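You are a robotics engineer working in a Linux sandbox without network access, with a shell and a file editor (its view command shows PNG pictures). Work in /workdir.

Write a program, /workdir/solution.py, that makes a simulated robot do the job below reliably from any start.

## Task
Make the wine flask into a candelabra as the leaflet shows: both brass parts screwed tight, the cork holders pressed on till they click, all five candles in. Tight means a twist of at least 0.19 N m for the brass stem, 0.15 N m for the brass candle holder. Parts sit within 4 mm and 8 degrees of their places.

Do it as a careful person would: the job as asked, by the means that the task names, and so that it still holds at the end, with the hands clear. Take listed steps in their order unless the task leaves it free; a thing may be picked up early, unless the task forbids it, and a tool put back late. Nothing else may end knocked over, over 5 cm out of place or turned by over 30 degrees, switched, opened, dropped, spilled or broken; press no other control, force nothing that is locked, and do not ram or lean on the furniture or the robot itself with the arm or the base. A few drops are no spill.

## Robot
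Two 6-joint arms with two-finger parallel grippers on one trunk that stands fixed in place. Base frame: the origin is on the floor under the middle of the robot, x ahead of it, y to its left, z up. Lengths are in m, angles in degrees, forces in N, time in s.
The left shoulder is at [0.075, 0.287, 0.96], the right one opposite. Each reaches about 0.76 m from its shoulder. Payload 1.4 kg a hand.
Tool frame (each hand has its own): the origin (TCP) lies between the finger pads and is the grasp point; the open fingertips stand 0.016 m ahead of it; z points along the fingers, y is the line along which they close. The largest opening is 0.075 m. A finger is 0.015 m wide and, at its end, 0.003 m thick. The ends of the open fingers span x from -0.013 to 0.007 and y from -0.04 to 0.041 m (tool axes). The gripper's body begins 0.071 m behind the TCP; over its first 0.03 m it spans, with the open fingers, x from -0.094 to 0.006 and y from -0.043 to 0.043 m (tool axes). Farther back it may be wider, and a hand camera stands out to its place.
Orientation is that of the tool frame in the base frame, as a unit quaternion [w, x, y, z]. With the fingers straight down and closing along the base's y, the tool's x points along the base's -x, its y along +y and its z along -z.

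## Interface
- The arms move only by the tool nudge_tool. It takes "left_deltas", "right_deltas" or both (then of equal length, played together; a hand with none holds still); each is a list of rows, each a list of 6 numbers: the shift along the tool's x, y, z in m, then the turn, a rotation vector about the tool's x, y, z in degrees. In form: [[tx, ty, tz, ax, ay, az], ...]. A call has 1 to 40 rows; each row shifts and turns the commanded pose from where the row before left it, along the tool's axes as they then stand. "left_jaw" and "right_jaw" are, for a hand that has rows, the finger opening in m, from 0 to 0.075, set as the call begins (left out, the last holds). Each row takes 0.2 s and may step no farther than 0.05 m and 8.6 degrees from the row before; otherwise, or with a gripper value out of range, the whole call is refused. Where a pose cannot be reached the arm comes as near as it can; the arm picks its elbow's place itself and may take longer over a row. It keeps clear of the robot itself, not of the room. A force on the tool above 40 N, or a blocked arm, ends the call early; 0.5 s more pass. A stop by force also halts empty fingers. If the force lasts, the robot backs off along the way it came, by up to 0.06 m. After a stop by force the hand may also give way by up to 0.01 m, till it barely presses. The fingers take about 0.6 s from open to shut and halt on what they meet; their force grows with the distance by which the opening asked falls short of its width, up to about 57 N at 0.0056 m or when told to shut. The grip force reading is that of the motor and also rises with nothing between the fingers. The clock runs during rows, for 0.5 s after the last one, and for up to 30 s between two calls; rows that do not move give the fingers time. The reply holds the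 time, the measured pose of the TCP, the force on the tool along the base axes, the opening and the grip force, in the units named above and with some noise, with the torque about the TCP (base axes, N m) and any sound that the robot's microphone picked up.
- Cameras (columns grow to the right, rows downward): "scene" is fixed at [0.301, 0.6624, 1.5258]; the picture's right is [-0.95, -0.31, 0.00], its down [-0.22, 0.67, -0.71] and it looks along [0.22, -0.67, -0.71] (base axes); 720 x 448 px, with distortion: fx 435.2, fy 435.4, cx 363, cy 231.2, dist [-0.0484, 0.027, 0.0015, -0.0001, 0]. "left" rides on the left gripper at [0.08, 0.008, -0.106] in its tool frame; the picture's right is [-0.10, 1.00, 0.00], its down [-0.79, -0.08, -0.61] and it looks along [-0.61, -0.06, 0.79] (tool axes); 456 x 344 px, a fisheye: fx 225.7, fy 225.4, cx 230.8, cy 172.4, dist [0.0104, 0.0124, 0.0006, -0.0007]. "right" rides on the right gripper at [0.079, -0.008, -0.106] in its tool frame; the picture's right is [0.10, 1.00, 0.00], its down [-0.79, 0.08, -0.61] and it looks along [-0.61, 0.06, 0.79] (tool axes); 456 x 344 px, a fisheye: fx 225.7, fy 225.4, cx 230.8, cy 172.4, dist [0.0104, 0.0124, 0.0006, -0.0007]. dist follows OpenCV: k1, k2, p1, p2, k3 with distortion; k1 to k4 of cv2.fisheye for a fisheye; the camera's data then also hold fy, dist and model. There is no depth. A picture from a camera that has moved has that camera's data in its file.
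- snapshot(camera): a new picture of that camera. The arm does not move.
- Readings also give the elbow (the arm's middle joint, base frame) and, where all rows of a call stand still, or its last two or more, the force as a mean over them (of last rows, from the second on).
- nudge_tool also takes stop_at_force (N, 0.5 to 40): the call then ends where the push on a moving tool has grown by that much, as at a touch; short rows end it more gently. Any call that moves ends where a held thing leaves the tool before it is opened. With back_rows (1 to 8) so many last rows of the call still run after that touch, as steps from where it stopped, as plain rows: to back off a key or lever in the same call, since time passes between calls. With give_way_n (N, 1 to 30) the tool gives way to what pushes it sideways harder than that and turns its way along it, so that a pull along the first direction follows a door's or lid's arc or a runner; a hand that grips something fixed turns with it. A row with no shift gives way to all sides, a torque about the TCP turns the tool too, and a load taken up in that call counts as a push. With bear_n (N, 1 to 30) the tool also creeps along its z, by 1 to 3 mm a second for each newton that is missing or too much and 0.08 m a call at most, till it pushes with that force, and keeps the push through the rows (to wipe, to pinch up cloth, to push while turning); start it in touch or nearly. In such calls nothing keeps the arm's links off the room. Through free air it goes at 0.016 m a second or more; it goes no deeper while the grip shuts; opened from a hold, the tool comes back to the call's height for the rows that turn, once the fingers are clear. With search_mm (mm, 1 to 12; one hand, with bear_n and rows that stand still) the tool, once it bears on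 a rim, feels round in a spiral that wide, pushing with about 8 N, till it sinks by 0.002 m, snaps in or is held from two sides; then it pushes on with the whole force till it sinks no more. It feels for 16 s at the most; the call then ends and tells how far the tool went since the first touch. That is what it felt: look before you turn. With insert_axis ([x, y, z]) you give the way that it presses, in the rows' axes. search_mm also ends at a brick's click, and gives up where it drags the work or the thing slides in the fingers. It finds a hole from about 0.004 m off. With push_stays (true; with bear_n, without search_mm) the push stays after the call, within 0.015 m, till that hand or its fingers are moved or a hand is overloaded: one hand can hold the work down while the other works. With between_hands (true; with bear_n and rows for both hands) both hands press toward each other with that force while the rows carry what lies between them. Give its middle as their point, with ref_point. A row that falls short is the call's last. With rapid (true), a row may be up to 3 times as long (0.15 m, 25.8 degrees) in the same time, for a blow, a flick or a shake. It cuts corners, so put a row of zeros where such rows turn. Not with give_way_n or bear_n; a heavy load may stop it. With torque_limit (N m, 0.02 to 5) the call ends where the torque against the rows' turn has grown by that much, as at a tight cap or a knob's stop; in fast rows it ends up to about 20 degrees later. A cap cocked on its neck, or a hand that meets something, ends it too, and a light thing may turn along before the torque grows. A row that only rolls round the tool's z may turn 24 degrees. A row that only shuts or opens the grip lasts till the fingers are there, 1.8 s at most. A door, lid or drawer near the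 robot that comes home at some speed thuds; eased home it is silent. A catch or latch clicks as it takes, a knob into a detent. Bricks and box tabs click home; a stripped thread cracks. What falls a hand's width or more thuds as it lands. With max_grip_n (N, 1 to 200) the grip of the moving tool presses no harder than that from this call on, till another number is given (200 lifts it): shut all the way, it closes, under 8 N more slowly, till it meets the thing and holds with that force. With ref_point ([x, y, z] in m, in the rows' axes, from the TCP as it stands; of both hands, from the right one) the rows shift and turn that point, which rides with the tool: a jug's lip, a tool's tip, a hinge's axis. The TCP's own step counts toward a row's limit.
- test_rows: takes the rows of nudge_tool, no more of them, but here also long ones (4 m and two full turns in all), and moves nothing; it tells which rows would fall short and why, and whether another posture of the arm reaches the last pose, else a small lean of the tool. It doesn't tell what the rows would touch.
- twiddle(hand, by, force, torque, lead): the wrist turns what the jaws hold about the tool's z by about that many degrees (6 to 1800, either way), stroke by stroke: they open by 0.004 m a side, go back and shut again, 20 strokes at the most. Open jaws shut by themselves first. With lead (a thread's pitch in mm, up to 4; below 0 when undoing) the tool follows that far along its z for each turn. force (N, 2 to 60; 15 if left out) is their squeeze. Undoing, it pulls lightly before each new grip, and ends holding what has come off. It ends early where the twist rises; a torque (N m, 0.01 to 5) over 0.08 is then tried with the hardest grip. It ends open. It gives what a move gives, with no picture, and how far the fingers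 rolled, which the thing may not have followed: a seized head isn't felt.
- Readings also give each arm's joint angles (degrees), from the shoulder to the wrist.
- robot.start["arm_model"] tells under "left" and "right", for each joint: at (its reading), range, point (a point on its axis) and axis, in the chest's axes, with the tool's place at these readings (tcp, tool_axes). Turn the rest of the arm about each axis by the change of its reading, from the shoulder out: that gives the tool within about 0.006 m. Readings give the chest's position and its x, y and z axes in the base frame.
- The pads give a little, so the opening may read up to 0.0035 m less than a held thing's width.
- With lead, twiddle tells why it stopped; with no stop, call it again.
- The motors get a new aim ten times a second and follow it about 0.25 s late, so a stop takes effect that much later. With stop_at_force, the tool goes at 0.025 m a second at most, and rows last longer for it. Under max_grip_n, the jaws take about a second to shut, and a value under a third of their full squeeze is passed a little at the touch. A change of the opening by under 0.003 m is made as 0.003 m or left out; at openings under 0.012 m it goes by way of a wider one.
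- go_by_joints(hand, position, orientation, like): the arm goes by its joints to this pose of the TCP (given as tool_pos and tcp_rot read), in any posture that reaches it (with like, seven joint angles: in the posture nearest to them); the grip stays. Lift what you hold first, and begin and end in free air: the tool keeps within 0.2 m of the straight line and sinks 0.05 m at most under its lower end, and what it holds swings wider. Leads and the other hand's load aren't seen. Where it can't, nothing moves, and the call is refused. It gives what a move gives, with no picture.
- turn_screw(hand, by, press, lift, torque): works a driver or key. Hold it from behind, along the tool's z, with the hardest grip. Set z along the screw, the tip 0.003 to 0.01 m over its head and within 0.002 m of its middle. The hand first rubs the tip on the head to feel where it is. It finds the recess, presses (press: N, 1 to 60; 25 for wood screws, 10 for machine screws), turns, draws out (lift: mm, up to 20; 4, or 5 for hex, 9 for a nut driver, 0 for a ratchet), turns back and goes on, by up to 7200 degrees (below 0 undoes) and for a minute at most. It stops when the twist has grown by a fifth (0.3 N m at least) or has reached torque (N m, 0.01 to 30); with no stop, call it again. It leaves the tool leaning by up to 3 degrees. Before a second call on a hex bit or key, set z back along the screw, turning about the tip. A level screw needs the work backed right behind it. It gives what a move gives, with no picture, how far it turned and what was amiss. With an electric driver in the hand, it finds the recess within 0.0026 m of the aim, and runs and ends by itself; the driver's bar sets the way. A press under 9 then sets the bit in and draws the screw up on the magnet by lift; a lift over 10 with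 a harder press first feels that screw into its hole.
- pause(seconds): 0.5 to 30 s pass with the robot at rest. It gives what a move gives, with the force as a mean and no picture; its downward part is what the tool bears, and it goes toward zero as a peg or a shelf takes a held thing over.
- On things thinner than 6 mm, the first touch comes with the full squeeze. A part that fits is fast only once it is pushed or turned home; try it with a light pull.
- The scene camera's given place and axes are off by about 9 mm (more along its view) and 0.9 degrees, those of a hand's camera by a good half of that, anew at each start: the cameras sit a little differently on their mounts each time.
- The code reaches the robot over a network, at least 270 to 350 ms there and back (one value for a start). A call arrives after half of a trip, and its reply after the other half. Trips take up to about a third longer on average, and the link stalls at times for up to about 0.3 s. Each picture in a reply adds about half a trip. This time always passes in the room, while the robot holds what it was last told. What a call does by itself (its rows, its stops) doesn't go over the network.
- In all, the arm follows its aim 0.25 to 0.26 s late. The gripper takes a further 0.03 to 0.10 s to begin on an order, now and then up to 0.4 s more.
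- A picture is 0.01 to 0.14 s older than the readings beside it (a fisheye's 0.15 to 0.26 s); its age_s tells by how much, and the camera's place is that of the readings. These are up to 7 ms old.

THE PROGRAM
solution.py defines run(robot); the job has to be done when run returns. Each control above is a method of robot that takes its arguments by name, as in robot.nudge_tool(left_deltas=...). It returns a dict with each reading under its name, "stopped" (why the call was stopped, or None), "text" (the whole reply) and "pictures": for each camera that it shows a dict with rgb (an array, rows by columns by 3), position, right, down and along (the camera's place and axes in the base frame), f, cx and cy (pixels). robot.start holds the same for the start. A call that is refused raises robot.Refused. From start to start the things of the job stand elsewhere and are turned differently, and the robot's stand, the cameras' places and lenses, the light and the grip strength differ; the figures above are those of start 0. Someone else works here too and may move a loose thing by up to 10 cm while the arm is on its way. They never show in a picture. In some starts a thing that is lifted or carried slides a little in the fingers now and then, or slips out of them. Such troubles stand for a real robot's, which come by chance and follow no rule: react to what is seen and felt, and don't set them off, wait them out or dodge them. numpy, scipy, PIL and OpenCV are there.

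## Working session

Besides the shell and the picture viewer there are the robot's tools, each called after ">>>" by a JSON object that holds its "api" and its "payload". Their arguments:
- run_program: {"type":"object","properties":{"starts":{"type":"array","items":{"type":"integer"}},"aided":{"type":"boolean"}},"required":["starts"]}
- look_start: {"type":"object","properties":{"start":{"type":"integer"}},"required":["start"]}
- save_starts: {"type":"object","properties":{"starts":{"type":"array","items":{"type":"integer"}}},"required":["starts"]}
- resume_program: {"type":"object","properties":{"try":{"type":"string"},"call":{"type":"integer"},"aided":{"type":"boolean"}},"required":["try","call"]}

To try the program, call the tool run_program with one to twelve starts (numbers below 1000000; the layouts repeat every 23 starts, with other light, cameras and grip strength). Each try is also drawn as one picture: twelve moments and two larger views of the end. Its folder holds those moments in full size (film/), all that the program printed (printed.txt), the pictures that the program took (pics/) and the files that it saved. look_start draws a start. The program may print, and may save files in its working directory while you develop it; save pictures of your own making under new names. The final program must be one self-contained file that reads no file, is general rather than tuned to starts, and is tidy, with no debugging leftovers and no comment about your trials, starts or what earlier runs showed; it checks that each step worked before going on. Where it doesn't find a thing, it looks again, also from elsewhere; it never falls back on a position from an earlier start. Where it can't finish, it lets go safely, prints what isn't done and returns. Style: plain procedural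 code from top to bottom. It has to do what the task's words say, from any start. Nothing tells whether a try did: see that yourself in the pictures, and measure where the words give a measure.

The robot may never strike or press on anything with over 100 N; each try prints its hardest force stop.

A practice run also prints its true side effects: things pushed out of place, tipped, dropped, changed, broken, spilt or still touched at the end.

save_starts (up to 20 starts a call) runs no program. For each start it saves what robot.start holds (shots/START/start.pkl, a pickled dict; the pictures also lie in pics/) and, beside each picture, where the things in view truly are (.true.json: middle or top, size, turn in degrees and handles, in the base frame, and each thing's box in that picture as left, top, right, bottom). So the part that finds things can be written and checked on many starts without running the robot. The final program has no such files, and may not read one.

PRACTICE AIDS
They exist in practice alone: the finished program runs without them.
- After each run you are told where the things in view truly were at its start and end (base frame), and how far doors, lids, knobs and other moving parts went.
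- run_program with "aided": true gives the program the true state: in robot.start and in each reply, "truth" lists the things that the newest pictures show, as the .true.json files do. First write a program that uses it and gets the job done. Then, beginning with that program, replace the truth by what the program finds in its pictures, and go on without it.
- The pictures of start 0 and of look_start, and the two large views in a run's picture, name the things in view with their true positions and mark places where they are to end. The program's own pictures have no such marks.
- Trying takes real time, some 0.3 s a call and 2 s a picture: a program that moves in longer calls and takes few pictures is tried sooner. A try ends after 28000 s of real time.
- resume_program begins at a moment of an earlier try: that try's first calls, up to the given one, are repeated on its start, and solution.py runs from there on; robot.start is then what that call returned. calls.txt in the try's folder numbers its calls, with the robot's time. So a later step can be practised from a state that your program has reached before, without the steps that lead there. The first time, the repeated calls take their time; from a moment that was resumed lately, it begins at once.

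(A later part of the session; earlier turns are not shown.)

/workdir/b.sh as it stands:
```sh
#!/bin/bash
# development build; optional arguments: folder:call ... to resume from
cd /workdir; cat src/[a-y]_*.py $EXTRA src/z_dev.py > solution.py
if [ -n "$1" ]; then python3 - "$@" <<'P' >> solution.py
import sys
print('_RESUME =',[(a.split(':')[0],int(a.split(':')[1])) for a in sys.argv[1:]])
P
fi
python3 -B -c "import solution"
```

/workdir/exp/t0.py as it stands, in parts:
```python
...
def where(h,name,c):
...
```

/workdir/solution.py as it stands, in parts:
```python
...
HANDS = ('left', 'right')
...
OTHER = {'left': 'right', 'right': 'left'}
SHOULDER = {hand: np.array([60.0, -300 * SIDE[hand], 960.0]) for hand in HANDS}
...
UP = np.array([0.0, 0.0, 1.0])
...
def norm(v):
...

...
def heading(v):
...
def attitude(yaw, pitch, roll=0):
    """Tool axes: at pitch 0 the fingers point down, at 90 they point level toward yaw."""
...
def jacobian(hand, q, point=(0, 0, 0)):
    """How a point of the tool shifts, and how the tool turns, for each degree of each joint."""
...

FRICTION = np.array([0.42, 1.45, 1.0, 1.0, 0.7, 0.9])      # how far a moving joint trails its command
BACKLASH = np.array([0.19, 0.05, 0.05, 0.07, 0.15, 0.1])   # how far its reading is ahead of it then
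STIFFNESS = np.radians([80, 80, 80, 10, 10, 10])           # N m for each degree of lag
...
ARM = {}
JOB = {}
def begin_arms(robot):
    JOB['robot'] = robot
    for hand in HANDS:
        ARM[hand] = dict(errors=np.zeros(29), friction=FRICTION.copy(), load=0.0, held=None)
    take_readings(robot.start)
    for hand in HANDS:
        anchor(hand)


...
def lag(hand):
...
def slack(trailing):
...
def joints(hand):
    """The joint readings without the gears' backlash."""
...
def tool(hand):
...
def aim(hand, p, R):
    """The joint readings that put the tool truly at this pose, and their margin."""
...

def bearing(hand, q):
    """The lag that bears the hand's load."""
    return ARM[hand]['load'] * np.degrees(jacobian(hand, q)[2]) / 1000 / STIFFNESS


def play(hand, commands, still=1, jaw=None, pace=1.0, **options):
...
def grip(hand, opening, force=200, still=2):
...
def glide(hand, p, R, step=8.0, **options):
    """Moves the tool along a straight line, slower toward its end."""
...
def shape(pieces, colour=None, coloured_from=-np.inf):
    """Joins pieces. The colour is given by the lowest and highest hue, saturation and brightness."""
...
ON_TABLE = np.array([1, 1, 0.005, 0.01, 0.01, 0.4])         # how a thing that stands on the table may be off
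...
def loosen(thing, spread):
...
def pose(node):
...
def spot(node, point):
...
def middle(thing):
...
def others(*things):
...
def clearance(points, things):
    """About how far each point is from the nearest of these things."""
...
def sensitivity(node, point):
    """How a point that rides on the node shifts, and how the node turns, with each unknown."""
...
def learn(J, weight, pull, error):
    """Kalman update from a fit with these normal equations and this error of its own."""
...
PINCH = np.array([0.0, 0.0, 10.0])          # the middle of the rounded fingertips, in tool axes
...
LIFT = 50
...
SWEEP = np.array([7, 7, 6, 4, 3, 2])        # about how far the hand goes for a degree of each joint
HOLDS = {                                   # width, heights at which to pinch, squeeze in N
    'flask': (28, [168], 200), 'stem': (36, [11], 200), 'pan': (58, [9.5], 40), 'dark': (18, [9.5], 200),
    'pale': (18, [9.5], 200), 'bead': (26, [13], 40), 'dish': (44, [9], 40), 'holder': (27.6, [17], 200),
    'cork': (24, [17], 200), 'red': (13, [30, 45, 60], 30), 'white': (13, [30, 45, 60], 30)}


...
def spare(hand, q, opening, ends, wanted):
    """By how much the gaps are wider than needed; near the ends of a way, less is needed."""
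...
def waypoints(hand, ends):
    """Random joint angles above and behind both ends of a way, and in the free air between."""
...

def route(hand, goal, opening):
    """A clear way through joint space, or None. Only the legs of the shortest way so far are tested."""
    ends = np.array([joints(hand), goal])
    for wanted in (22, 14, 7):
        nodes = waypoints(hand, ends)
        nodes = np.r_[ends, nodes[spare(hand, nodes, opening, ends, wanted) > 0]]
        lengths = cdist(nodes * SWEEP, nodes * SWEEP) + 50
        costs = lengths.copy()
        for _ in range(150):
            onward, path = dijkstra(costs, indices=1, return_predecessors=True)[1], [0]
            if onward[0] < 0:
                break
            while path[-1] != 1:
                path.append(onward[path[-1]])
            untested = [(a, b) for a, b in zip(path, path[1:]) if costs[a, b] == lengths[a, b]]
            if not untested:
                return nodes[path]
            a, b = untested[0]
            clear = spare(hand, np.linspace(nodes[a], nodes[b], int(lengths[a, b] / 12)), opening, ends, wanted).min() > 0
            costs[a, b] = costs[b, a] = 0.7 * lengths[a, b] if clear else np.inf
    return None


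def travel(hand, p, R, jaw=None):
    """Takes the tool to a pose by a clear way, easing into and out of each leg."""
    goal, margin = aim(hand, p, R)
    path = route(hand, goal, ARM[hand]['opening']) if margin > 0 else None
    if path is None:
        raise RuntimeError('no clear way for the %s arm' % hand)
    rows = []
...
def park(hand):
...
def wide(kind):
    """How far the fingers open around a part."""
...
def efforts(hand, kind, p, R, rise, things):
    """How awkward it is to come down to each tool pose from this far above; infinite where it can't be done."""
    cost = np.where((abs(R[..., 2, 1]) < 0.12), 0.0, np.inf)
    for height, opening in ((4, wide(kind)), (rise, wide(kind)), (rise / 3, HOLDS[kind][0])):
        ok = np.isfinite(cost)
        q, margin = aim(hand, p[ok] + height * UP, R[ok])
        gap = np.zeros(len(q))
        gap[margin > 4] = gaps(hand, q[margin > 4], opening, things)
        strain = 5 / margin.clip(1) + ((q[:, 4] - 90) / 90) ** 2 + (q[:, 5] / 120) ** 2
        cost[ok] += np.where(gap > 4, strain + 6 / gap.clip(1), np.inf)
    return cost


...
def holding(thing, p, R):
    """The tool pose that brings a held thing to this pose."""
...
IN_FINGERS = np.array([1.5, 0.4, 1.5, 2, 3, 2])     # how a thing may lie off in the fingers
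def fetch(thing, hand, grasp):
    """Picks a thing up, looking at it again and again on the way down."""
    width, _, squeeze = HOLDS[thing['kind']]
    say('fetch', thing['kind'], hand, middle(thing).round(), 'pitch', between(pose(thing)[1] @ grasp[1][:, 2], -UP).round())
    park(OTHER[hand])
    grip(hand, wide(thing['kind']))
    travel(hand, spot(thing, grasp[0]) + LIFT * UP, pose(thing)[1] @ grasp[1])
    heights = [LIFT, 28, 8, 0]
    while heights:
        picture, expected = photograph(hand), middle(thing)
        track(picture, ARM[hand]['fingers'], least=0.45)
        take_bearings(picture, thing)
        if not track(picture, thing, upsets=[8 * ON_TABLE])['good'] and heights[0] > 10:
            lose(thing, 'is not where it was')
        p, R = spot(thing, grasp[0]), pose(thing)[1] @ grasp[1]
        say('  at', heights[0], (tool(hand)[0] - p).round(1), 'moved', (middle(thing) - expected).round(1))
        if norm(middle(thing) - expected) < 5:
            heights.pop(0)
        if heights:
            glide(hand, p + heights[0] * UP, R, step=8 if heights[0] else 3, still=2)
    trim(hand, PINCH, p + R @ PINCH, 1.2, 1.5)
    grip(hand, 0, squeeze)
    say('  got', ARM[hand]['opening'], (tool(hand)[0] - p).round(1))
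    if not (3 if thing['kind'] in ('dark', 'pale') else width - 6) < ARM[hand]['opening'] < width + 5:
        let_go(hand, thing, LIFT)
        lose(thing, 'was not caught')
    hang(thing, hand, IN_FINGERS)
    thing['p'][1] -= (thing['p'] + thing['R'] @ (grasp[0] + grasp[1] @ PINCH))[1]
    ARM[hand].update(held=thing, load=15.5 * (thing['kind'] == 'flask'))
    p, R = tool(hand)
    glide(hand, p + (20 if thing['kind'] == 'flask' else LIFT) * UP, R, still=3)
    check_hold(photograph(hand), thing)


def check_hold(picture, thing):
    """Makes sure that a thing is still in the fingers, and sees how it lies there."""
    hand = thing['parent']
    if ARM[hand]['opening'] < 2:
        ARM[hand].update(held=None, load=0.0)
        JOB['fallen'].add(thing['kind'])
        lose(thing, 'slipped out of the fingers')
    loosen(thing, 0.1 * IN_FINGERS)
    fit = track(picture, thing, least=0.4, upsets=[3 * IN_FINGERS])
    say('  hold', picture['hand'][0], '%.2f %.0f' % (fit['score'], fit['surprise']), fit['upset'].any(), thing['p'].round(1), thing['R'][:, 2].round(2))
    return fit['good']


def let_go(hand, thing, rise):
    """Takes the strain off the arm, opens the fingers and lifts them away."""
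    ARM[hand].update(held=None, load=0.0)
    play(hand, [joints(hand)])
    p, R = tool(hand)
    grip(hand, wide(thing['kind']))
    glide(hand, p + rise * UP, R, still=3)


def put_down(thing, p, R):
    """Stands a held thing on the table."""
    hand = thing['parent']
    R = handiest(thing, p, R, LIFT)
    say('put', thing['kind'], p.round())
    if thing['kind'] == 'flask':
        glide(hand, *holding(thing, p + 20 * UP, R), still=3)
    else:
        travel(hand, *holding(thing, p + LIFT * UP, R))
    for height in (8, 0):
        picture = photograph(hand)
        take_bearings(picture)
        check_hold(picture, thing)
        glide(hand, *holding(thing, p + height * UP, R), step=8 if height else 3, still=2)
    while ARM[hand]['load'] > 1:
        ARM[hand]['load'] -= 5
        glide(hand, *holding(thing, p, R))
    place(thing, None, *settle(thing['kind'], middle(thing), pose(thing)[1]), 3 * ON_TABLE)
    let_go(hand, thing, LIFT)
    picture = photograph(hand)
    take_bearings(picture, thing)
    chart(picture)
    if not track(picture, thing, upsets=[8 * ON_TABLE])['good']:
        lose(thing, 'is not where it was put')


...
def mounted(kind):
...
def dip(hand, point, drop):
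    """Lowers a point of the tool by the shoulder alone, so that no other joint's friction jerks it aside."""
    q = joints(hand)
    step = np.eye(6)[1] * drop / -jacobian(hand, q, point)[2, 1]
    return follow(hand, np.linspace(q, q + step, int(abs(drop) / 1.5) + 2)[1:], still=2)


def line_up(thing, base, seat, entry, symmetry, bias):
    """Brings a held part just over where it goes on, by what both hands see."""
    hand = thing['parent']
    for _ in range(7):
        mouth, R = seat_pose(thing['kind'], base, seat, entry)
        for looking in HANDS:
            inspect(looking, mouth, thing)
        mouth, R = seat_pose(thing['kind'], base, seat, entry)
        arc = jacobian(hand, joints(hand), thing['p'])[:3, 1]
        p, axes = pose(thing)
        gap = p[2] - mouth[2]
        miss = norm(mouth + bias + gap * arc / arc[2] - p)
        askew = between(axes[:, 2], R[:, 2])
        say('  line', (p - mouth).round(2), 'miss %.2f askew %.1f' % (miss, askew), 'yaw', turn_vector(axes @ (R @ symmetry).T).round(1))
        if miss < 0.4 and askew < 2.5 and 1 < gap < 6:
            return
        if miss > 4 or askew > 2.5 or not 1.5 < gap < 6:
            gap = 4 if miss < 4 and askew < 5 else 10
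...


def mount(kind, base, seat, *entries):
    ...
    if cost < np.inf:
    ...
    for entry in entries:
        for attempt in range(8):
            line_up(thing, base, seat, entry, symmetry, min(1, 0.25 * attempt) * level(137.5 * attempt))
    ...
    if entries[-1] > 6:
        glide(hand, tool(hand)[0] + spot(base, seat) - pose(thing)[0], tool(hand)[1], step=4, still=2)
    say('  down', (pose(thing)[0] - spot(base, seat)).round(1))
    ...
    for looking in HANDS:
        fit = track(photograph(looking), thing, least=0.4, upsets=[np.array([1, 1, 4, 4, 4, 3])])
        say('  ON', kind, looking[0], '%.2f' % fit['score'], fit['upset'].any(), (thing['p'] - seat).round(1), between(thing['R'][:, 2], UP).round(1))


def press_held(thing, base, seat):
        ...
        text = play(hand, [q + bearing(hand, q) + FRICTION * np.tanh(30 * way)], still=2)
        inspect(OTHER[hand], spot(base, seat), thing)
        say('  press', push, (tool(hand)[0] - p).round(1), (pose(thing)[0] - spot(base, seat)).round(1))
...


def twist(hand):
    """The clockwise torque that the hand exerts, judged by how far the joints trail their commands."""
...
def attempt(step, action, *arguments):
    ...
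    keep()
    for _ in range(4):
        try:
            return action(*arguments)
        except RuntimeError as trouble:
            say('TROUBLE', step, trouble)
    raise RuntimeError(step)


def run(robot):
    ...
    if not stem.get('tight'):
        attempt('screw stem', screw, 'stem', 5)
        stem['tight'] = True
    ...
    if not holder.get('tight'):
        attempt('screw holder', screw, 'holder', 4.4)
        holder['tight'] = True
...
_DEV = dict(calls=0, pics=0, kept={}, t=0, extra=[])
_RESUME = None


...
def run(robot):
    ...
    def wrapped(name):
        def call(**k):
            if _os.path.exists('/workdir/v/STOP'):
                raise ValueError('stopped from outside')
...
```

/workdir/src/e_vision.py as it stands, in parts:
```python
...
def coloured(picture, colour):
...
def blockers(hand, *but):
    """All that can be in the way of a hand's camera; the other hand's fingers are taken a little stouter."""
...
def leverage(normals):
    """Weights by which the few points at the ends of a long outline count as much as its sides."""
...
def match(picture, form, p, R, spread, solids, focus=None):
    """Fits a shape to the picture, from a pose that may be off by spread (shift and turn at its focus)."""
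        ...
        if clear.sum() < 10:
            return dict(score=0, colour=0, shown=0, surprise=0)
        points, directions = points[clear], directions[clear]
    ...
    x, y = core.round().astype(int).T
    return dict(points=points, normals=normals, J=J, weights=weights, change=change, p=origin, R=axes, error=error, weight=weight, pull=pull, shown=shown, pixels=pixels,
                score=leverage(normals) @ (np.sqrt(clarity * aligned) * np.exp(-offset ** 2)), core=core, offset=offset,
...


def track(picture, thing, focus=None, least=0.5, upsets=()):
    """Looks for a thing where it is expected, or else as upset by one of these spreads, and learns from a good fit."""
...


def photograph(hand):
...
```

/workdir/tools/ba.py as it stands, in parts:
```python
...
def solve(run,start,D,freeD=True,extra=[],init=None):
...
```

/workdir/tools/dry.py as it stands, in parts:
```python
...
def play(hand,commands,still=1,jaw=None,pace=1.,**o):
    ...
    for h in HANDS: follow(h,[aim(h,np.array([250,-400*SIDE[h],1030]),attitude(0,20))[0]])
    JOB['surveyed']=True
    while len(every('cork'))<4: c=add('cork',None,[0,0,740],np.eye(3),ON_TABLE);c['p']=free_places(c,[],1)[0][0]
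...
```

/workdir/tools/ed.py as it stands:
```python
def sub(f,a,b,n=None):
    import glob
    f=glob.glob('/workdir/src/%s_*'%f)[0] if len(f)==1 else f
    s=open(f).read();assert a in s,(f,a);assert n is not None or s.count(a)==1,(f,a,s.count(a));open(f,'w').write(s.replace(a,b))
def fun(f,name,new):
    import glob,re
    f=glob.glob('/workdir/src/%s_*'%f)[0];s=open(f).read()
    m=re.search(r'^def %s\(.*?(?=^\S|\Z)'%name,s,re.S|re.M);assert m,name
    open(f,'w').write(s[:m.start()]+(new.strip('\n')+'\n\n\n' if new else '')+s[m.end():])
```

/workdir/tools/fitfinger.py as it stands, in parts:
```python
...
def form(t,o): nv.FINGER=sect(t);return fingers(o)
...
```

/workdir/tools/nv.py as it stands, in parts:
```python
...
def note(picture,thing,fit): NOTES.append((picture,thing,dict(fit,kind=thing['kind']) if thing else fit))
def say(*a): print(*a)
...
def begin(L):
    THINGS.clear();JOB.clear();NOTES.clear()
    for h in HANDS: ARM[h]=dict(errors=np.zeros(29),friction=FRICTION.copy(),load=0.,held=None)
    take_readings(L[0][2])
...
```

View /workdir/v/a.png

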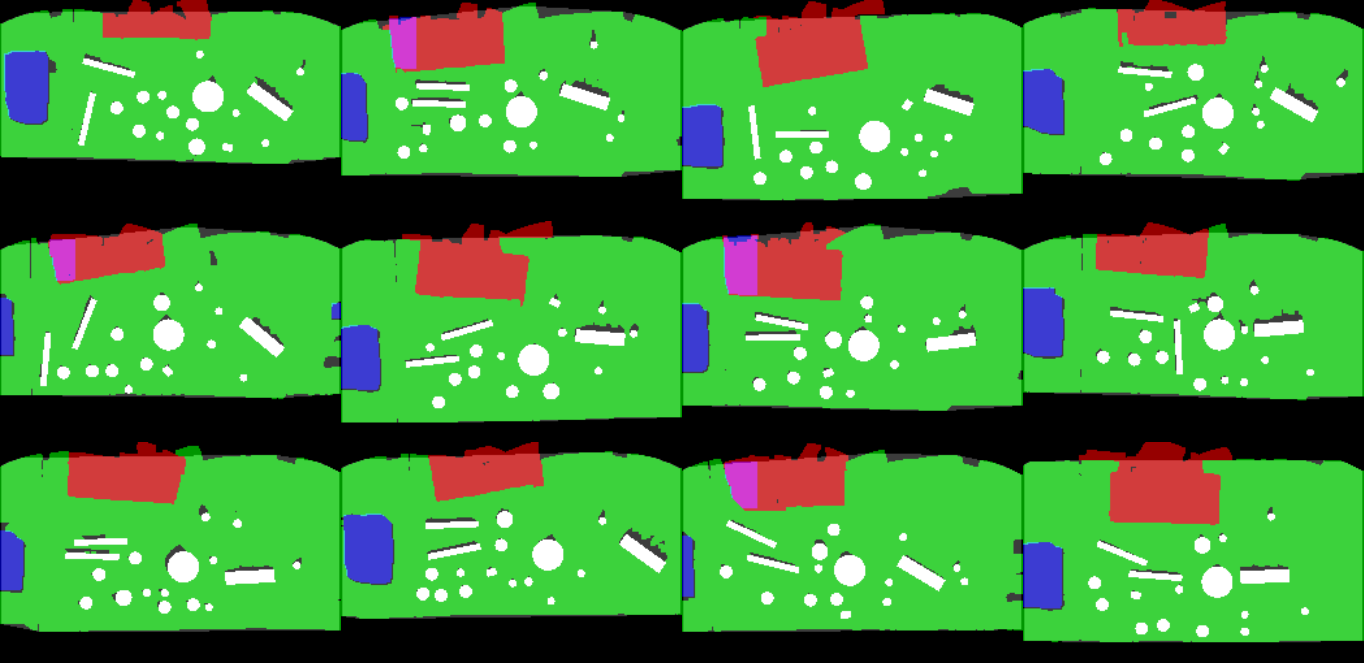

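```bash
cd /workdir && ./py - <<'E'
from ed import *
sub('b',"FRICTION = np.array([0.42, 1.45, 1.0, 1.0, 0.7, 0.9])      #","FRICTION = np.array([0.42, 1.35, 0.8, 1.0, 0.75, 0.9])     #")
sub('b',"friction=FRICTION.copy(), load","friction=FRICTION.copy(), bias=np.zeros(6), load")
fun('b','bearing','''
def bearing(hand, q):
    """The lag at which the joints rest free of friction: it bears the hand's load and the motors' own bias."""
    return ARM[hand]['bias'] + ARM[hand]['load'] * np.degrees(jacobian(hand, q)[2]) / 1000 / STIFFNESS
''')
fun('b','follow','''
def follow(hand, path, touching=False, **options):
    """Leads the joints along a path, each command ahead of it by the joint's friction, which is learned in free air."""
    arm = ARM[hand]
    last = joints(hand)
    trailing = lag(hand) - bearing(hand, last)
    run = np.zeros(6)
    commands = []
    for q in path:
        moving = abs(q - last) > 0.04
        way = np.sign(q - last) * moving
        trailing = np.where(moving, way * arm['friction'], trailing)
        run = np.where(way * run < 0, 0, run) + (q - last) * moving
        for passed in ([q] if commands else [last, q]):
            commands.append(passed + trailing + slack(trailing) + bearing(hand, passed))
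        last = np.where(moving, q, last)
    text = play(hand, commands, **options)
    if not touching:
        excess = (lag(hand) - bearing(hand, last) - trailing).clip(-1, 1) * (abs(run) > 0.5)
        arm['bias'] = (arm['bias'] + 0.5 * excess).clip(-2, 2)
        arm['friction'] = (arm['friction'] + 0.1 * np.sign(run) * excess).clip(0.6 * FRICTION, 1.4 * FRICTION)
    return text
''')
fun('b','creep','''
def relax(hand):
    play(hand, [ARM[hand]['read'] + bearing(hand, joints(hand))])


def tap(hand, step):
    """Turns joints by about a small step with a short pulse; a steady push would make them stick and then jump."""
    rest = ARM[hand]['read'] + bearing(hand, joints(hand))
    play(hand, [rest + np.sign(step) * (ARM[hand]['friction'] + 2.2 * np.sqrt(abs(step))), rest + step / 2], still=0)
''')
fun('b','trim','''
def trim(hand, point, target, tolerance, rise):
    """Taps a point of the tool to the target: the wrist joints set its place, the shoulder its height."""
    zeal = np.ones(6)
    for count in range(16):
        p, R = tool(hand)
        q, miss = joints(hand), target - p - R @ point
        if norm(miss[:2]) < tolerance and abs(miss[2]) < rise:
            break
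        step = np.zeros(6)
        J = jacobian(hand, q, point)
        used, rows = ([3, 4], 2) if abs(miss[2]) < 0.7 * rise else ([1, 3, 4], 3)
        step[used] = np.clip(np.linalg.solve(J[:rows, used], miss[:rows]), -1.5, 1.5)
        step *= abs(step) * norm(J[:3].T) > 0.6 * tolerance
        tap(hand, zeal * step)
        done = np.divide(joints(hand) - q, step, out=np.ones(6), where=step != 0)
        zeal = (zeal * 1.6 ** (1 - done).clip(-1.5, 1)).clip(0.4, 4)
        say('    tap', miss.round(1), step[[1, 3, 4]], (joints(hand) - q)[[1, 3, 4]])
''')
fun('g','route','''
def route(hand, goal, opening):
    """A clear way through joint space, or None. Only the legs of the shortest way so far are tested."""
    ends = np.array([joints(hand), goal])
    for wanted in (22, 22, 14, 7):
        nodes = waypoints(hand, ends)
        nodes = np.r_[ends, nodes[spare(hand, nodes, opening, ends, wanted) > 0]]
        legs = (nodes - nodes[:, None]) * SWEEP
        costs, tested = norm(legs) + 60, np.zeros(legs.shape[:2], bool)
        for _ in range(100):
            onward, path = dijkstra(costs, indices=1, return_predecessors=True)[1], [0]
            if onward[0] < 0:
                break
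            while path[-1] != 1:
                path.append(onward[path[-1]])
            untested = [leg for leg in zip(path, path[1:]) if not tested[leg]]
            if not untested:
                return nodes[path]
            a, b = untested[0]
            tested[a, b] = tested[b, a] = True
            q = np.linspace(nodes[a], nodes[b], int(norm(legs[a, b]) / 12) + 5)
            margins = spare(hand, q, opening, ends, wanted)
            if margins.min() < 0:
                snag = ((q[margins.argmin()] - nodes) * SWEEP)[:, None]
                share = (np.vecdot(snag, legs) / (norm(legs) ** 2 + 1)).clip(0, 1)
                costs[(norm(share[..., None] * legs - snag) < 45) & ~tested] *= 1.3
                costs[a, b] = costs[b, a] = np.inf
    return None
''')
sub('g',"+ (q[:, 5] / 120) ** 2\n","+ (q[:, 5] / 120) ** 2 + (q[:, 0] / 70) ** 2\n")
sub('g',"""HOLDS = {                                   # width, heights at which to pinch, squeeze in N
    'flask': (28, [168], 200), 'stem': (36, [11], 200), 'pan': (58, [9.5], 40), 'dark': (18, [9.5], 200),
    'pale': (18, [9.5], 200), 'bead': (26, [13], 40), 'dish': (44, [9], 40), 'holder': (27.6, [17], 200),
    'cork': (24, [17], 200), 'red': (13, [30, 45, 60], 30), 'white': (13, [30, 45, 60], 30)}
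""","""HOLDS = {                                   # width, heights at which to pinch, squeeze and weight in N
    'flask': (30, [168], 200, 15), 'stem': (36, [11], 200, 1), 'pan': (58, [9.5], 40, 0.5),
    'dark': (18, [9.5], 200, 0.3), 'pale': (18, [9.5], 200, 0.3), 'bead': (26, [13], 40, 0.1),
    'dish': (44, [9], 40, 0.2), 'holder': (27.6, [17], 200, 1), 'cork': (24, [17], 200, 0),
    'red': (13, [30, 45, 60], 30, 0.1), 'white': (13, [30, 45, 60], 30, 0.1)}
""")
sub('h',"width, _, squeeze = HOLDS","width, _, squeeze, weight = HOLDS")
sub('h',"load=15.5 * (thing['kind'] == 'flask')","load=weight")
sub('h',"heights = [LIFT, 28, 8, 0]","heights = [LIFT, 22, 3]")
sub('h',"step=8 if heights[0] else 3, still=2","step=6, still=1")
sub('h',"    play(hand, [joints(hand)])\n    p, R","    relax(hand)\n    p, R")
sub('h',"while ARM[hand]['load'] > 1:","while ARM[hand]['load'] > 2:")
sub('h',"            glide(hand, *holding(thing, p, R))" [4:],"        glide(hand, *holding(thing, p, R), touching=True)")
sub('h',"step=8 if height else 3, still=2","step=8 if height else 3, touching=not height")
sub('h',"+ 2)[1:], still=2)","+ 2)[1:], touching=True)")
sub('h',"tool(hand)[1], step=4, still=2)","tool(hand)[1], step=4, touching=True)")
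fun('e','track','''
def track(picture, thing, focus=None, least=0.5, upset=None, of=None):
    """Looks for a thing where it is expected and learns from a good fit. If it fits poorly there,
    it may have been upset by that much, itself or with the thing that it is part of."""
    centre = middle(thing) if focus is None else focus
    J = sensitivity(thing, centre) - sensitivity(picture['camera'], centre)
    spread, solids = J @ JOB['spread'] @ J.T, blockers(picture['hand'], thing)
    fit = dict(match(picture, thing['form'], *pose(thing), spread, solids, focus), upset=False)
    if upset is not None and fit['merit'] < 0.72:
        own = J[:, (of or thing)['at']]
        other = match(picture, thing['form'], *pose(thing), spread + own * np.square(upset) @ own.T, solids, focus)
        if other['merit'] > fit['merit'] + 0.08:
            fit = dict(other, upset=True)
    fit['good'] = fit['score'] > least + 0.05 * fit['upset'] and fit['surprise'] < 30
    fit['good'] &= thing['parent'] is not None or focus is not None or (fit['colour'] > 0.3 and fit['shown'] > 0.4)
    if fit['good']:
        if fit['upset']:
            loosen(of or thing, upset)
        doubt = max(1, 9 - 10 * fit['score']) * max(1, fit['surprise'] / 6)
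        learn(np.pad(J, ((0, 1), (0, 0))), fit['weight'] / doubt, fit['pull'] / doubt, fit['error'] * doubt)
    note(picture, thing, fit)
    return fit
''')
sub('e',"return dict(score=0, colour=0, shown=0, surprise=0)","return dict(score=0, colour=0, shown=0, surprise=0, merit=0)")
s=open('src/e_vision.py').read();a=s.index("    return dict(points=points");b=s.index("def track")
s=s[:a]+'''    score = leverage(normals) @ (np.sqrt(clarity * aligned) * np.exp(-offset ** 2))
    surprise = change @ np.linalg.solve(spread, change)
    return dict(p=origin, R=axes, weight=weight, pull=pull, error=error, pixels=pixels, shown=shown, change=change,
                score=score, surprise=surprise, merit=score - 0.004 * surprise, tints=picture['hsv'][y, x],
                colour=coloured(picture, form['colour'])[y, x].mean() if len(core) else 1)


'''+s[b:];open('src/e_vision.py','w').write(s)
sub('h',"upsets=[8 * ON_TABLE]","upset=8 * ON_TABLE",0);sub('h',"upsets=[3 * IN_FINGERS]","upset=3 * IN_FINGERS");sub('h',"upsets=[np.array([1, 1, 4, 4, 4, 3])]","upset=[1, 1, 4, 4, 4, 3]");sub('h',"fit['upset'].any()","fit['upset']",0)
fun('h','inspect','''
def inspect(hand, base, focus, held=None):
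    """Looks at a point of the candelabra and at the part that is held there. Tells whether both were seen."""
    picture = photograph(hand)
    fit = track(picture, base, focus, 0.45, 6 * ON_TABLE, mounted('flask')[0])
    say('  base', hand[0], '%.2f %.0f' % (fit['score'], fit['surprise']), fit['upset'])
    for thing in others(base):
        if thing['mounted'] and clearance(focus[None], [thing])[0] < 50:
            track(picture, thing, focus if thing['form']['size'].max() > 90 else None)
    return (not held or check_hold(picture, held)) and fit['good']
''')
sub('h',"""        for looking in HANDS:
            inspect(looking, mouth, thing)
        mouth""","""        if not any([inspect(looking, base, mouth, thing) for looking in HANDS]):
            raise RuntimeError('the %s and its seat cannot be seen' % thing['kind'])
        mouth""")
sub('h',"inspect(looking, mouth, thing)","inspect(looking, base, mouth, thing)")
sub('h',"inspect(OTHER[hand], spot(base, seat), thing)","inspect(OTHER[hand], base, spot(base, seat), thing)")
sub('h',"for attempt in range(8):","for attempt in range(5):")
sub('h',"""        say('  ON', kind,""","""        if fit['score'] < 0.4 and fit['shown'] > 0.5: raise RuntimeError('not on')
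        say('  ON', kind,""")
sub('h',"""    for _ in range(4):
        try:
            return action(*arguments)
        except RuntimeError as trouble:
            say('TROUBLE', step, trouble)
""","""    for _ in range(4):
        try:
            return action(*arguments)
        except RuntimeError as trouble:
            say('TROUBLE', step, trouble)
            if 'not where it was' not in str(trouble) and 'slipped' not in str(trouble):
                break
""")
fun('h','screw','''
def reach_for(thing):
    """Puts the open fingers around a mounted part, at the start of the widest clockwise stroke that a hand can make."""
    kind, plans = thing['kind'], []
    for hand in HANDS:
        for pitch in (25, 30, 35):
            yaws = heading(middle(thing) - SHOULDER[hand]) + np.arange(55, -51, -5)
            R = attitude(yaws, pitch)
            cost = efforts(hand, kind, waist(thing) - R @ PINCH, R, 20, others(thing))
            R = max(np.split(R, np.flatnonzero(cost > 8)), key=len)[1:]
            plans.append((-len(R), np.median(cost), hand, pitch, R))
    _, _, hand, _, stroke = min(plans)
    park(OTHER[hand])
    grip(hand, wide(kind))
    travel(hand, waist(thing) - stroke[0] @ PINCH + 20 * UP, stroke[0])
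    inspect(hand, thing, waist(thing))
    return hand, stroke


def waist(thing):
    return spot(thing, (HOLDS[thing['kind']][1][0] + 1) * UP)


def wring(thing, hand, stroke, load, limit):
    """Grips a mounted part and turns it through a stroke, or till the twist passes a limit. Returns the twists."""
    flask = mounted('flask')[0]
    loosen(thing, [0.05, 0.05, 0.4, 0.1, 0.1, 0])
    if not inspect(hand, thing, waist(thing)):
        raise RuntimeError('the %s cannot be seen' % thing['kind'])
    if norm(spot(hand, PINCH) - waist(thing)) > 4:
        glide(hand, waist(thing) - stroke[0] @ PINCH, stroke[0], step=4)
    trim(hand, PINCH, waist(thing), 1.8, 2.5)
    grip(hand, 0)
    centre, felt = np.r_[waist(thing)[:2], spot(hand, PINCH)[2]], []
    ARM[hand]['load'] = load
    for R in np.array_split(stroke, len(stroke) // 6 + 1):
        follow(hand, aim(hand, centre - R @ PINCH, R)[0], touching=True, still=0)
        felt.append(twist(hand))
        if felt[-1] > limit or norm((spot(hand, PINCH) - centre)[:2]) > 12:
            break
    ARM[hand]['load'] = 0.0
    relax(hand)
    drift = (spot(hand, PINCH) - centre) * [1, 1, 0]
    say('  stroke', np.array(felt), thing['p'].round(1), flask['p'].round(1), ARM[hand]['opening'], drift.round(1))
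    if norm(drift) > 3:
        flask['p'] += drift
    loosen(flask, (0.3 + 0.4 * norm(drift)) * ON_TABLE)
    grip(hand, wide(thing['kind']))
    return felt


def screw(kind):
    """Turns a brass part clockwise, stroke by stroke, till it is down and takes a twist well over what is asked."""
    thing = mounted(kind)[0]
    hand, stroke = reach_for(thing)
    say('screw', kind, hand, len(stroke))
    felt, free = [], 0.15
    for _ in range(9 if kind == 'stem' else 22):
        felt += wring(thing, hand, stroke, -8.0, free + 0.35)
        free = np.median(felt[:12] + [0.15] * 4)
        if felt[-1] > free + 0.35 or min(felt[-3:]) > free + 0.23:
            break
        follow(hand, aim(hand, waist(thing) - stroke @ PINCH, stroke)[0][::-1], still=2)
    else:
        raise RuntimeError('the %s does not get tight' % kind)
    R = tool(hand)[1]
    glide(hand, waist(thing) - R @ PINCH + 20 * UP, R)
    inspect(hand, thing, waist(thing))
''')
fun('h','swing','')
sub('h',"screw, 'stem', 5)","screw, 'stem')");sub('h',"screw, 'holder', 4.4)","screw, 'holder')")
sub('tools/nv.py',"friction=FRICTION.copy(),load","friction=FRICTION.copy(),bias=np.zeros(6),load")
sub('tools/dry.py',"creep","tap",0)
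sub('tools/dry.py',"JOB['surveyed']=True","JOB['surveyed']=True;nv.twist=lambda h:1.\n    for h in HANDS: ARM[h]['bias']=np.zeros(6)")
sub('z',"if _os.path.exists('/workdir/v/STOP'):","if _os.path.exists('/workdir/v/STOP') or _time.time() - t0 > _LIMIT:")
sub('z',"_RESUME = None","_RESUME = None\n_LIMIT = 5000")
sub('b.sh','python3 -B','[ -n "$LIMIT" ] && echo "_LIMIT = $LIMIT" >> solution.py\npython3 -B')
E
./py tools/dry.py "[3]" && LIMIT=1500 ./b.sh
```

```text
3 done cpu 34 robot 1179 ['[400. -20. 740.] from [455. -55. 740.]'] shifts holder set() slow 1
```

>>> {"api": "run_program", "payload": {"starts": [0,1,3,5], "aided": true}}

```text
start 0: the program ran to its end; ended at 449 s after 195 calls; force stops 0; side effects: none; picture: runs/034_start0/film.png
truly, at the start (base frame, m): copper drip pan middle [0.374, -0.107, 0.745], turned -138.0 degrees; wooden bead middle [0.416, 0.035, 0.752], turned 34.0 degrees; dark arm middle [0.676, 0.232, 0.753], turned 75.0 degrees; pale arm middle [0.478, 0.315, 0.753], turned -13.0 degrees; tin drip dish middle [0.434, 0.115, 0.744], turned -112.0 degrees; red candle middle [0.588, -0.328, 0.787], turned -126.0 degrees; tin drip dish middle [0.565, 0.098, 0.744], turned -101.0 degrees; red candle middle [0.567, -0.357, 0.787], turned -126.0 degrees; tin drip dish middle [0.507, -0.015, 0.744], turned 17.0 degrees; red candle middle [0.545, -0.386, 0.787], turned -126.0 degrees; tin drip dish middle [0.522, 0.201, 0.744], turned 104.0 degrees; red candle middle [0.524, -0.415, 0.787], turned -126.0 degrees; tin drip dish middle [0.46, -0.09, 0.744], turned 11.0 degrees; white candle middle [0.503, -0.444, 0.787], turned -126.0 degrees; brass stem middle [0.401, -0.23, 0.758], turned -12.0 degrees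; brass candle holder middle [0.571, 0.027, 0.754], turned -132.0 degrees
truly, at the end (base frame, m): copper drip pan middle [0.433, -0.484, 0.745], turned 153.0 degrees; wooden bead middle [0.568, 0.379, 0.752], turned 98.0 degrees; dark arm middle [0.676, 0.232, 0.753], turned 75.0 degrees; pale arm middle [0.478, 0.315, 0.753], turned -13.0 degrees; tin drip dish middle [0.434, 0.115, 0.744], turned -112.0 degrees; red candle middle [0.588, -0.328, 0.787], turned -126.0 degrees; tin drip dish middle [0.565, 0.098, 0.744], turned -101.0 degrees; red candle middle [0.567, -0.357, 0.787], turned -126.0 degrees; tin drip dish middle [0.453, 0.215, 0.744], turned 42.0 degrees; red candle middle [0.545, -0.386, 0.787], turned -126.0 degrees; tin drip dish middle [0.522, 0.201, 0.744], turned 104.0 degrees; red candle middle [0.524, -0.415, 0.787], turned -126.0 degrees; tin drip dish middle [0.433, -0.288, 0.744], turned -12.0 degrees; white candle middle [0.503, -0.444, 0.787], turned -126.0 degrees; brass stem middle [0.402, -0.255, 0.758], turned -100.0 degrees; brass candle holder middle [0.563, -0.224, 0.754], turned -165.0 degrees
EXC ^^^^^^^^^^^^^^^^^^^^^^^^^^^
  File "solution.py", line 1669, in attempt
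    raise RuntimeError(step)
RuntimeError: stem

start 1: the program ran to its end; ended at 940 s after 547 calls; force stops 0; side effects: none; picture: runs/034_start1/film.png
truly, at the start (base frame, m): copper drip pan middle [0.545, -0.048, 0.745], turned 90.0 degrees; wooden bead middle [0.461, 0.108, 0.752], turned 103.0 degrees; dark arm middle [0.305, 0.485, 0.753], turned 175.0 degrees; pale arm middle [0.382, 0.259, 0.753], turned 81.0 degrees; tin drip dish middle [0.283, 0.382, 0.744], turned -84.0 degrees; red candle middle [0.541, -0.267, 0.787], turned -78.0 degrees; tin drip dish middle [0.291, 0.193, 0.744], turned 93.0 degrees; red candle middle [0.548, -0.302, 0.787], turned -78.0 degrees; tin drip dish middle [0.225, 0.193, 0.744], turned -1.0 degrees; red candle middle [0.556, -0.337, 0.787], turned -78.0 degrees; tin drip dish middle [0.478, 0.183, 0.744], turned 167.0 degrees; red candle middle [0.563, -0.372, 0.787], turned -78.0 degrees; tin drip dish middle [0.232, 0.108, 0.744], turned -26.0 degrees; white candle middle [0.571, -0.408, 0.787], turned -78.0 degrees; brass stem middle [0.3, 0.065, 0.758], turned 109.0 degrees; brass candle holder middle [0.395, -0.477, 0.754], turned 169.0 degrees
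truly, at the end (base frame, m): copper drip pan middle [0.404, 0.004, 0.951], turned 100.0 degrees; wooden bead middle [0.474, 0.271, 0.752], turned 138.0 degrees; dark arm middle [0.405, 0.004, 0.969], turned 89.0 degrees; pale arm middle [0.405, 0.004, 0.969], turned -1.0 degrees; tin drip dish middle [0.283, 0.382, 0.744], turned -84.0 degrees; red candle middle [0.541, -0.267, 0.787], turned -78.0 degrees; tin drip dish middle [0.291, 0.193, 0.744], turned 93.0 degrees; red candle middle [0.548, -0.302, 0.787], turned -78.0 degrees; tin drip dish middle [0.225, 0.193, 0.744], turned -1.0 degrees; red candle middle [0.556, -0.337, 0.787], turned -78.0 degrees; tin drip dish middle [0.478, 0.183, 0.744], turned 167.0 degrees; red candle middle [0.563, -0.372, 0.787], turned -78.0 degrees; tin drip dish middle [0.232, 0.108, 0.744], turned -26.0 degrees; white candle middle [0.571, -0.408, 0.787], turned -78.0 degrees; brass stem middle [0.404, 0.004, 0.965], turned 35.0 degrees; brass candle holder middle [0.395, -0.477, 0.754], turned 169.0 degrees
EXC ^^^^^^^^^^^^^^^^^^^^^^^^^^^
  File "solution.py", line 1669, in attempt
    raise RuntimeError(step)
RuntimeError: pale

start 3: the program ran to its end; ended at 957 s after 556 calls; force stops 0; side effects: wc high is still touched; picture: runs/034_start3/film.png
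truly, at the start (base frame, m): copper drip pan middle [0.627, 0.11, 0.745], turned -133.0 degrees; wooden bead middle [0.314, 0.143, 0.752], turned 3.0 degrees; dark arm middle [0.428, 0.388, 0.753], turned -7.0 degrees; pale arm middle [0.426, 0.162, 0.753], turned 89.0 degrees; tin drip dish middle [0.358, 0.269, 0.744], turned 82.0 degrees; red candle middle [0.458, -0.242, 0.787], turned -73.0 degrees; tin drip dish middle [0.622, 0.396, 0.744], turned -29.0 degrees; red candle middle [0.469, -0.276, 0.787], turned -73.0 degrees; tin drip dish middle [0.287, 0.247, 0.744], turned 151.0 degrees; red candle middle [0.479, -0.311, 0.787], turned -73.0 degrees; tin drip dish middle [0.242, 0.338, 0.744], turned -126.0 degrees; red candle middle [0.49, -0.345, 0.787], turned -73.0 degrees; tin drip dish middle [0.317, 0.064, 0.744], turned 103.0 degrees; white candle middle [0.501, -0.38, 0.787], turned -73.0 degrees; brass stem middle [0.337, -0.231, 0.758], turned 70.0 degrees; brass candle holder middle [0.315, -0.074, 0.754], turned -104.0 degrees
truly, at the end (base frame, m): copper drip pan middle [0.411, -0.012, 0.951], turned -160.0 degrees; wooden bead middle [0.314, 0.143, 0.752], turned 3.0 degrees; dark arm middle [0.411, -0.012, 0.969], turned -89.0 degrees; pale arm middle [0.412, -0.012, 0.987], turned -179.0 degrees; tin drip dish middle [0.358, 0.269, 0.744], turned 82.0 degrees; red candle middle [0.458, -0.242, 0.787], turned -73.0 degrees; tin drip dish middle [0.622, 0.396, 0.744], turned -29.0 degrees; red candle middle [0.469, -0.276, 0.787], turned -73.0 degrees; tin drip dish middle [0.287, 0.247, 0.744], turned 151.0 degrees; red candle middle [0.479, -0.311, 0.787], turned -73.0 degrees; tin drip dish middle [0.242, 0.338, 0.744], turned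 -126.0 degrees; red candle middle [0.49, -0.345, 0.787], turned -73.0 degrees; tin drip dish middle [0.317, 0.064, 0.744], turned 103.0 degrees; white candle middle [0.501, -0.38, 0.787], turned -73.0 degrees; brass stem middle [0.411, -0.012, 0.965], turned 35.0 degrees; brass candle holder middle [0.543, -0.474, 0.754], turned 156.0 degrees
EXC ^^^^^^^^^^^^^^^^^^^^^^^^^^^
  File "solution.py", line 1669, in attempt
    raise RuntimeError(step)
RuntimeError: pale

start 5: the program ran to its end; ended at 539 s after 248 calls; force stops 1, the hardest at 40 N; side effects: none; picture: runs/034_start5/film.png
truly, at the start (base frame, m): copper drip pan middle [0.353, 0.166, 0.745], turned -1.0 degrees; wooden bead middle [0.273, 0.033, 0.752], turned 114.0 degrees; dark arm middle [0.493, 0.103, 0.753], turned 96.0 degrees; pale arm middle [0.43, 0.111, 0.753], turned 96.0 degrees; tin drip dish middle [0.343, 0.066, 0.744], turned 25.0 degrees; red candle middle [0.445, -0.383, 0.787], turned -102.0 degrees; tin drip dish middle [0.342, 0.254, 0.744], turned -74.0 degrees; red candle middle [0.437, -0.419, 0.787], turned -102.0 degrees; tin drip dish middle [0.362, -0.039, 0.744], turned 49.0 degrees; red candle middle [0.43, -0.454, 0.787], turned -102.0 degrees; tin drip dish middle [0.261, -0.092, 0.744], turned 130.0 degrees; red candle middle [0.422, -0.489, 0.787], turned -102.0 degrees; tin drip dish middle [0.24, 0.156, 0.744], turned -168.0 degrees; white candle middle [0.414, -0.524, 0.787], turned -102.0 degrees; brass stem middle [0.223, 0.245, 0.758], turned -105.0 degrees; brass candle holder middle [0.332, -0.461, 0.754], turned -108.0 degrees
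truly, at the end (base frame, m): copper drip pan middle [0.353, 0.166, 0.745], turned -1.0 degrees; wooden bead middle [0.273, 0.033, 0.752], turned 114.0 degrees; dark arm middle [0.493, 0.103, 0.753], turned 96.0 degrees; pale arm middle [0.594, -0.292, 0.753], turned 8.0 degrees; tin drip dish middle [0.343, 0.066, 0.744], turned 25.0 degrees; red candle middle [0.445, -0.383, 0.787], turned -102.0 degrees; tin drip dish middle [0.342, 0.254, 0.744], turned -74.0 degrees; red candle middle [0.437, -0.419, 0.787], turned -102.0 degrees; tin drip dish middle [0.505, 0.256, 0.744], turned 102.0 degrees; red candle middle [0.43, -0.454, 0.787], turned -102.0 degrees; tin drip dish middle [0.261, -0.092, 0.744], turned 130.0 degrees; red candle middle [0.422, -0.489, 0.787], turned -102.0 degrees; tin drip dish middle [0.24, 0.156, 0.744], turned -168.0 degrees; white candle middle [0.414, -0.524, 0.787], turned -102.0 degrees; brass stem middle [0.381, -0.023, 0.965], turned -81.0 degrees; brass candle holder middle [0.332, -0.461, 0.754], turned -108.0 degrees
EXC ^^^^^^^^^^^^^^^^^^^^^^^^^^^^
  File "solution.py", line 1669, in attempt
    raise RuntimeError(step)
RuntimeError: pan
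```

```bash
cd /workdir; for s in 0 1 3 5; do echo == $s; grep "DIP\|TROUBLE\|TEXT\|Error\|real\|shift" runs/034_start$s/say.txt | cut -c1-62 | sed 's/\] \[.*/]/' | tr '\n' ' '; done
```

```text
== 0
[40|12] shift bead 6.86 12 [43|13] TROUBLE flask the bead is not where it was [46|14] shift dish 8.20 12 [66|21] shift pan 9.68 12 [86|28] shift dish 8.74 12 [132|42] shift holder 6.18 12 [157|49] shift bead 7.08 12 [194|59] TEXT ['stopped in row 7 (right hand): the held thing  [195|59] TROUBLE stem the right arm was stopped: stopped in ro     raise RuntimeError(step) RuntimeError: stem [195|59] real 306.63 cpu 37.78 robot 448.40 == 1
[34|10] shift bead 6.46 12 [60|17] shift cork 7.65 12 [83|24] shift stem 16.17 12 [155|43]   DIP stem 0 [-0.4  0.1 -6. ] [262|69]   DIP pan 0 [-2.6 -4.8 -9.5] [280|77]   DIP pan 1 [ 0.2  0.4 -7.7] [337|93]   DIP dark 0 [-0.3  0.2  2.7] [343|97]   DIP dark 1 [-0.3  0.1  1.3] [437|113]   DIP dark 2 [-0.  -0.9 -2.9] [472|125]   DIP dark 3 [ 0.1 -0.1 -5.9] [511|137]   DIP pale 0 [-0.1 -0.1 -0.7] [517|141]   DIP pale 1 [ 0.1 -0.4 -3.1] [542|149]   DIP pale 0 [-0.1  0.1 -3. ] [547|150] TROUBLE pale not on     raise RuntimeError(step) RuntimeError: pale [547|150] real 775.72 cpu 44.10 robot None == 3
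[56|17] shift holder 7.99 12 [110|34]   DIP stem 0 [-0.1  0.  -4.5] [225|58]   DIP pan 0 [ 0.5 -0.7 -5.8] [345|80]   DIP dark 0 [ 0.5 -0.4 -5. ] [405|96]   DIP pale 0 [-0.4  0.1  0.4] [411|100]   DIP pale 1 [-0.3  0.1  0.3] [435|106]   DIP pale 2 [-0.3 -0.3  0.4] [490|122]   DIP pale 3 [ 0.5  0.4 -2.4] [525|134]   DIP pale 4 [-0.6 -0.5 -4.4] [555|142] TEXT ['left hand out of reach, approached as far as  [555|142] TROUBLE pale the left arm was stopped: t: 956.0     raise RuntimeError(step) RuntimeError: pale [555|142] real 803.39 cpu 44.99 robot 956.00 == 5
[34|10] shift dish 9.14 12 [54|17] shift pale 10.50 12 [102|31] shift stem 25.37 40 [170|52]   DIP stem 0 [ 0.2  0.6 -5.6] [247|65] TEXT ['stops so far: 1, the hardest at 40 N', 'stoppe [248|65] TEXT ['stops so far: 1, the hardest at 40 N'] [248|65] TROUBLE pan the left arm was stopped: stopped in row      raise RuntimeError(step) RuntimeError: pan [248|65] real 406.36 cpu 32.35 robot 539.00 
```

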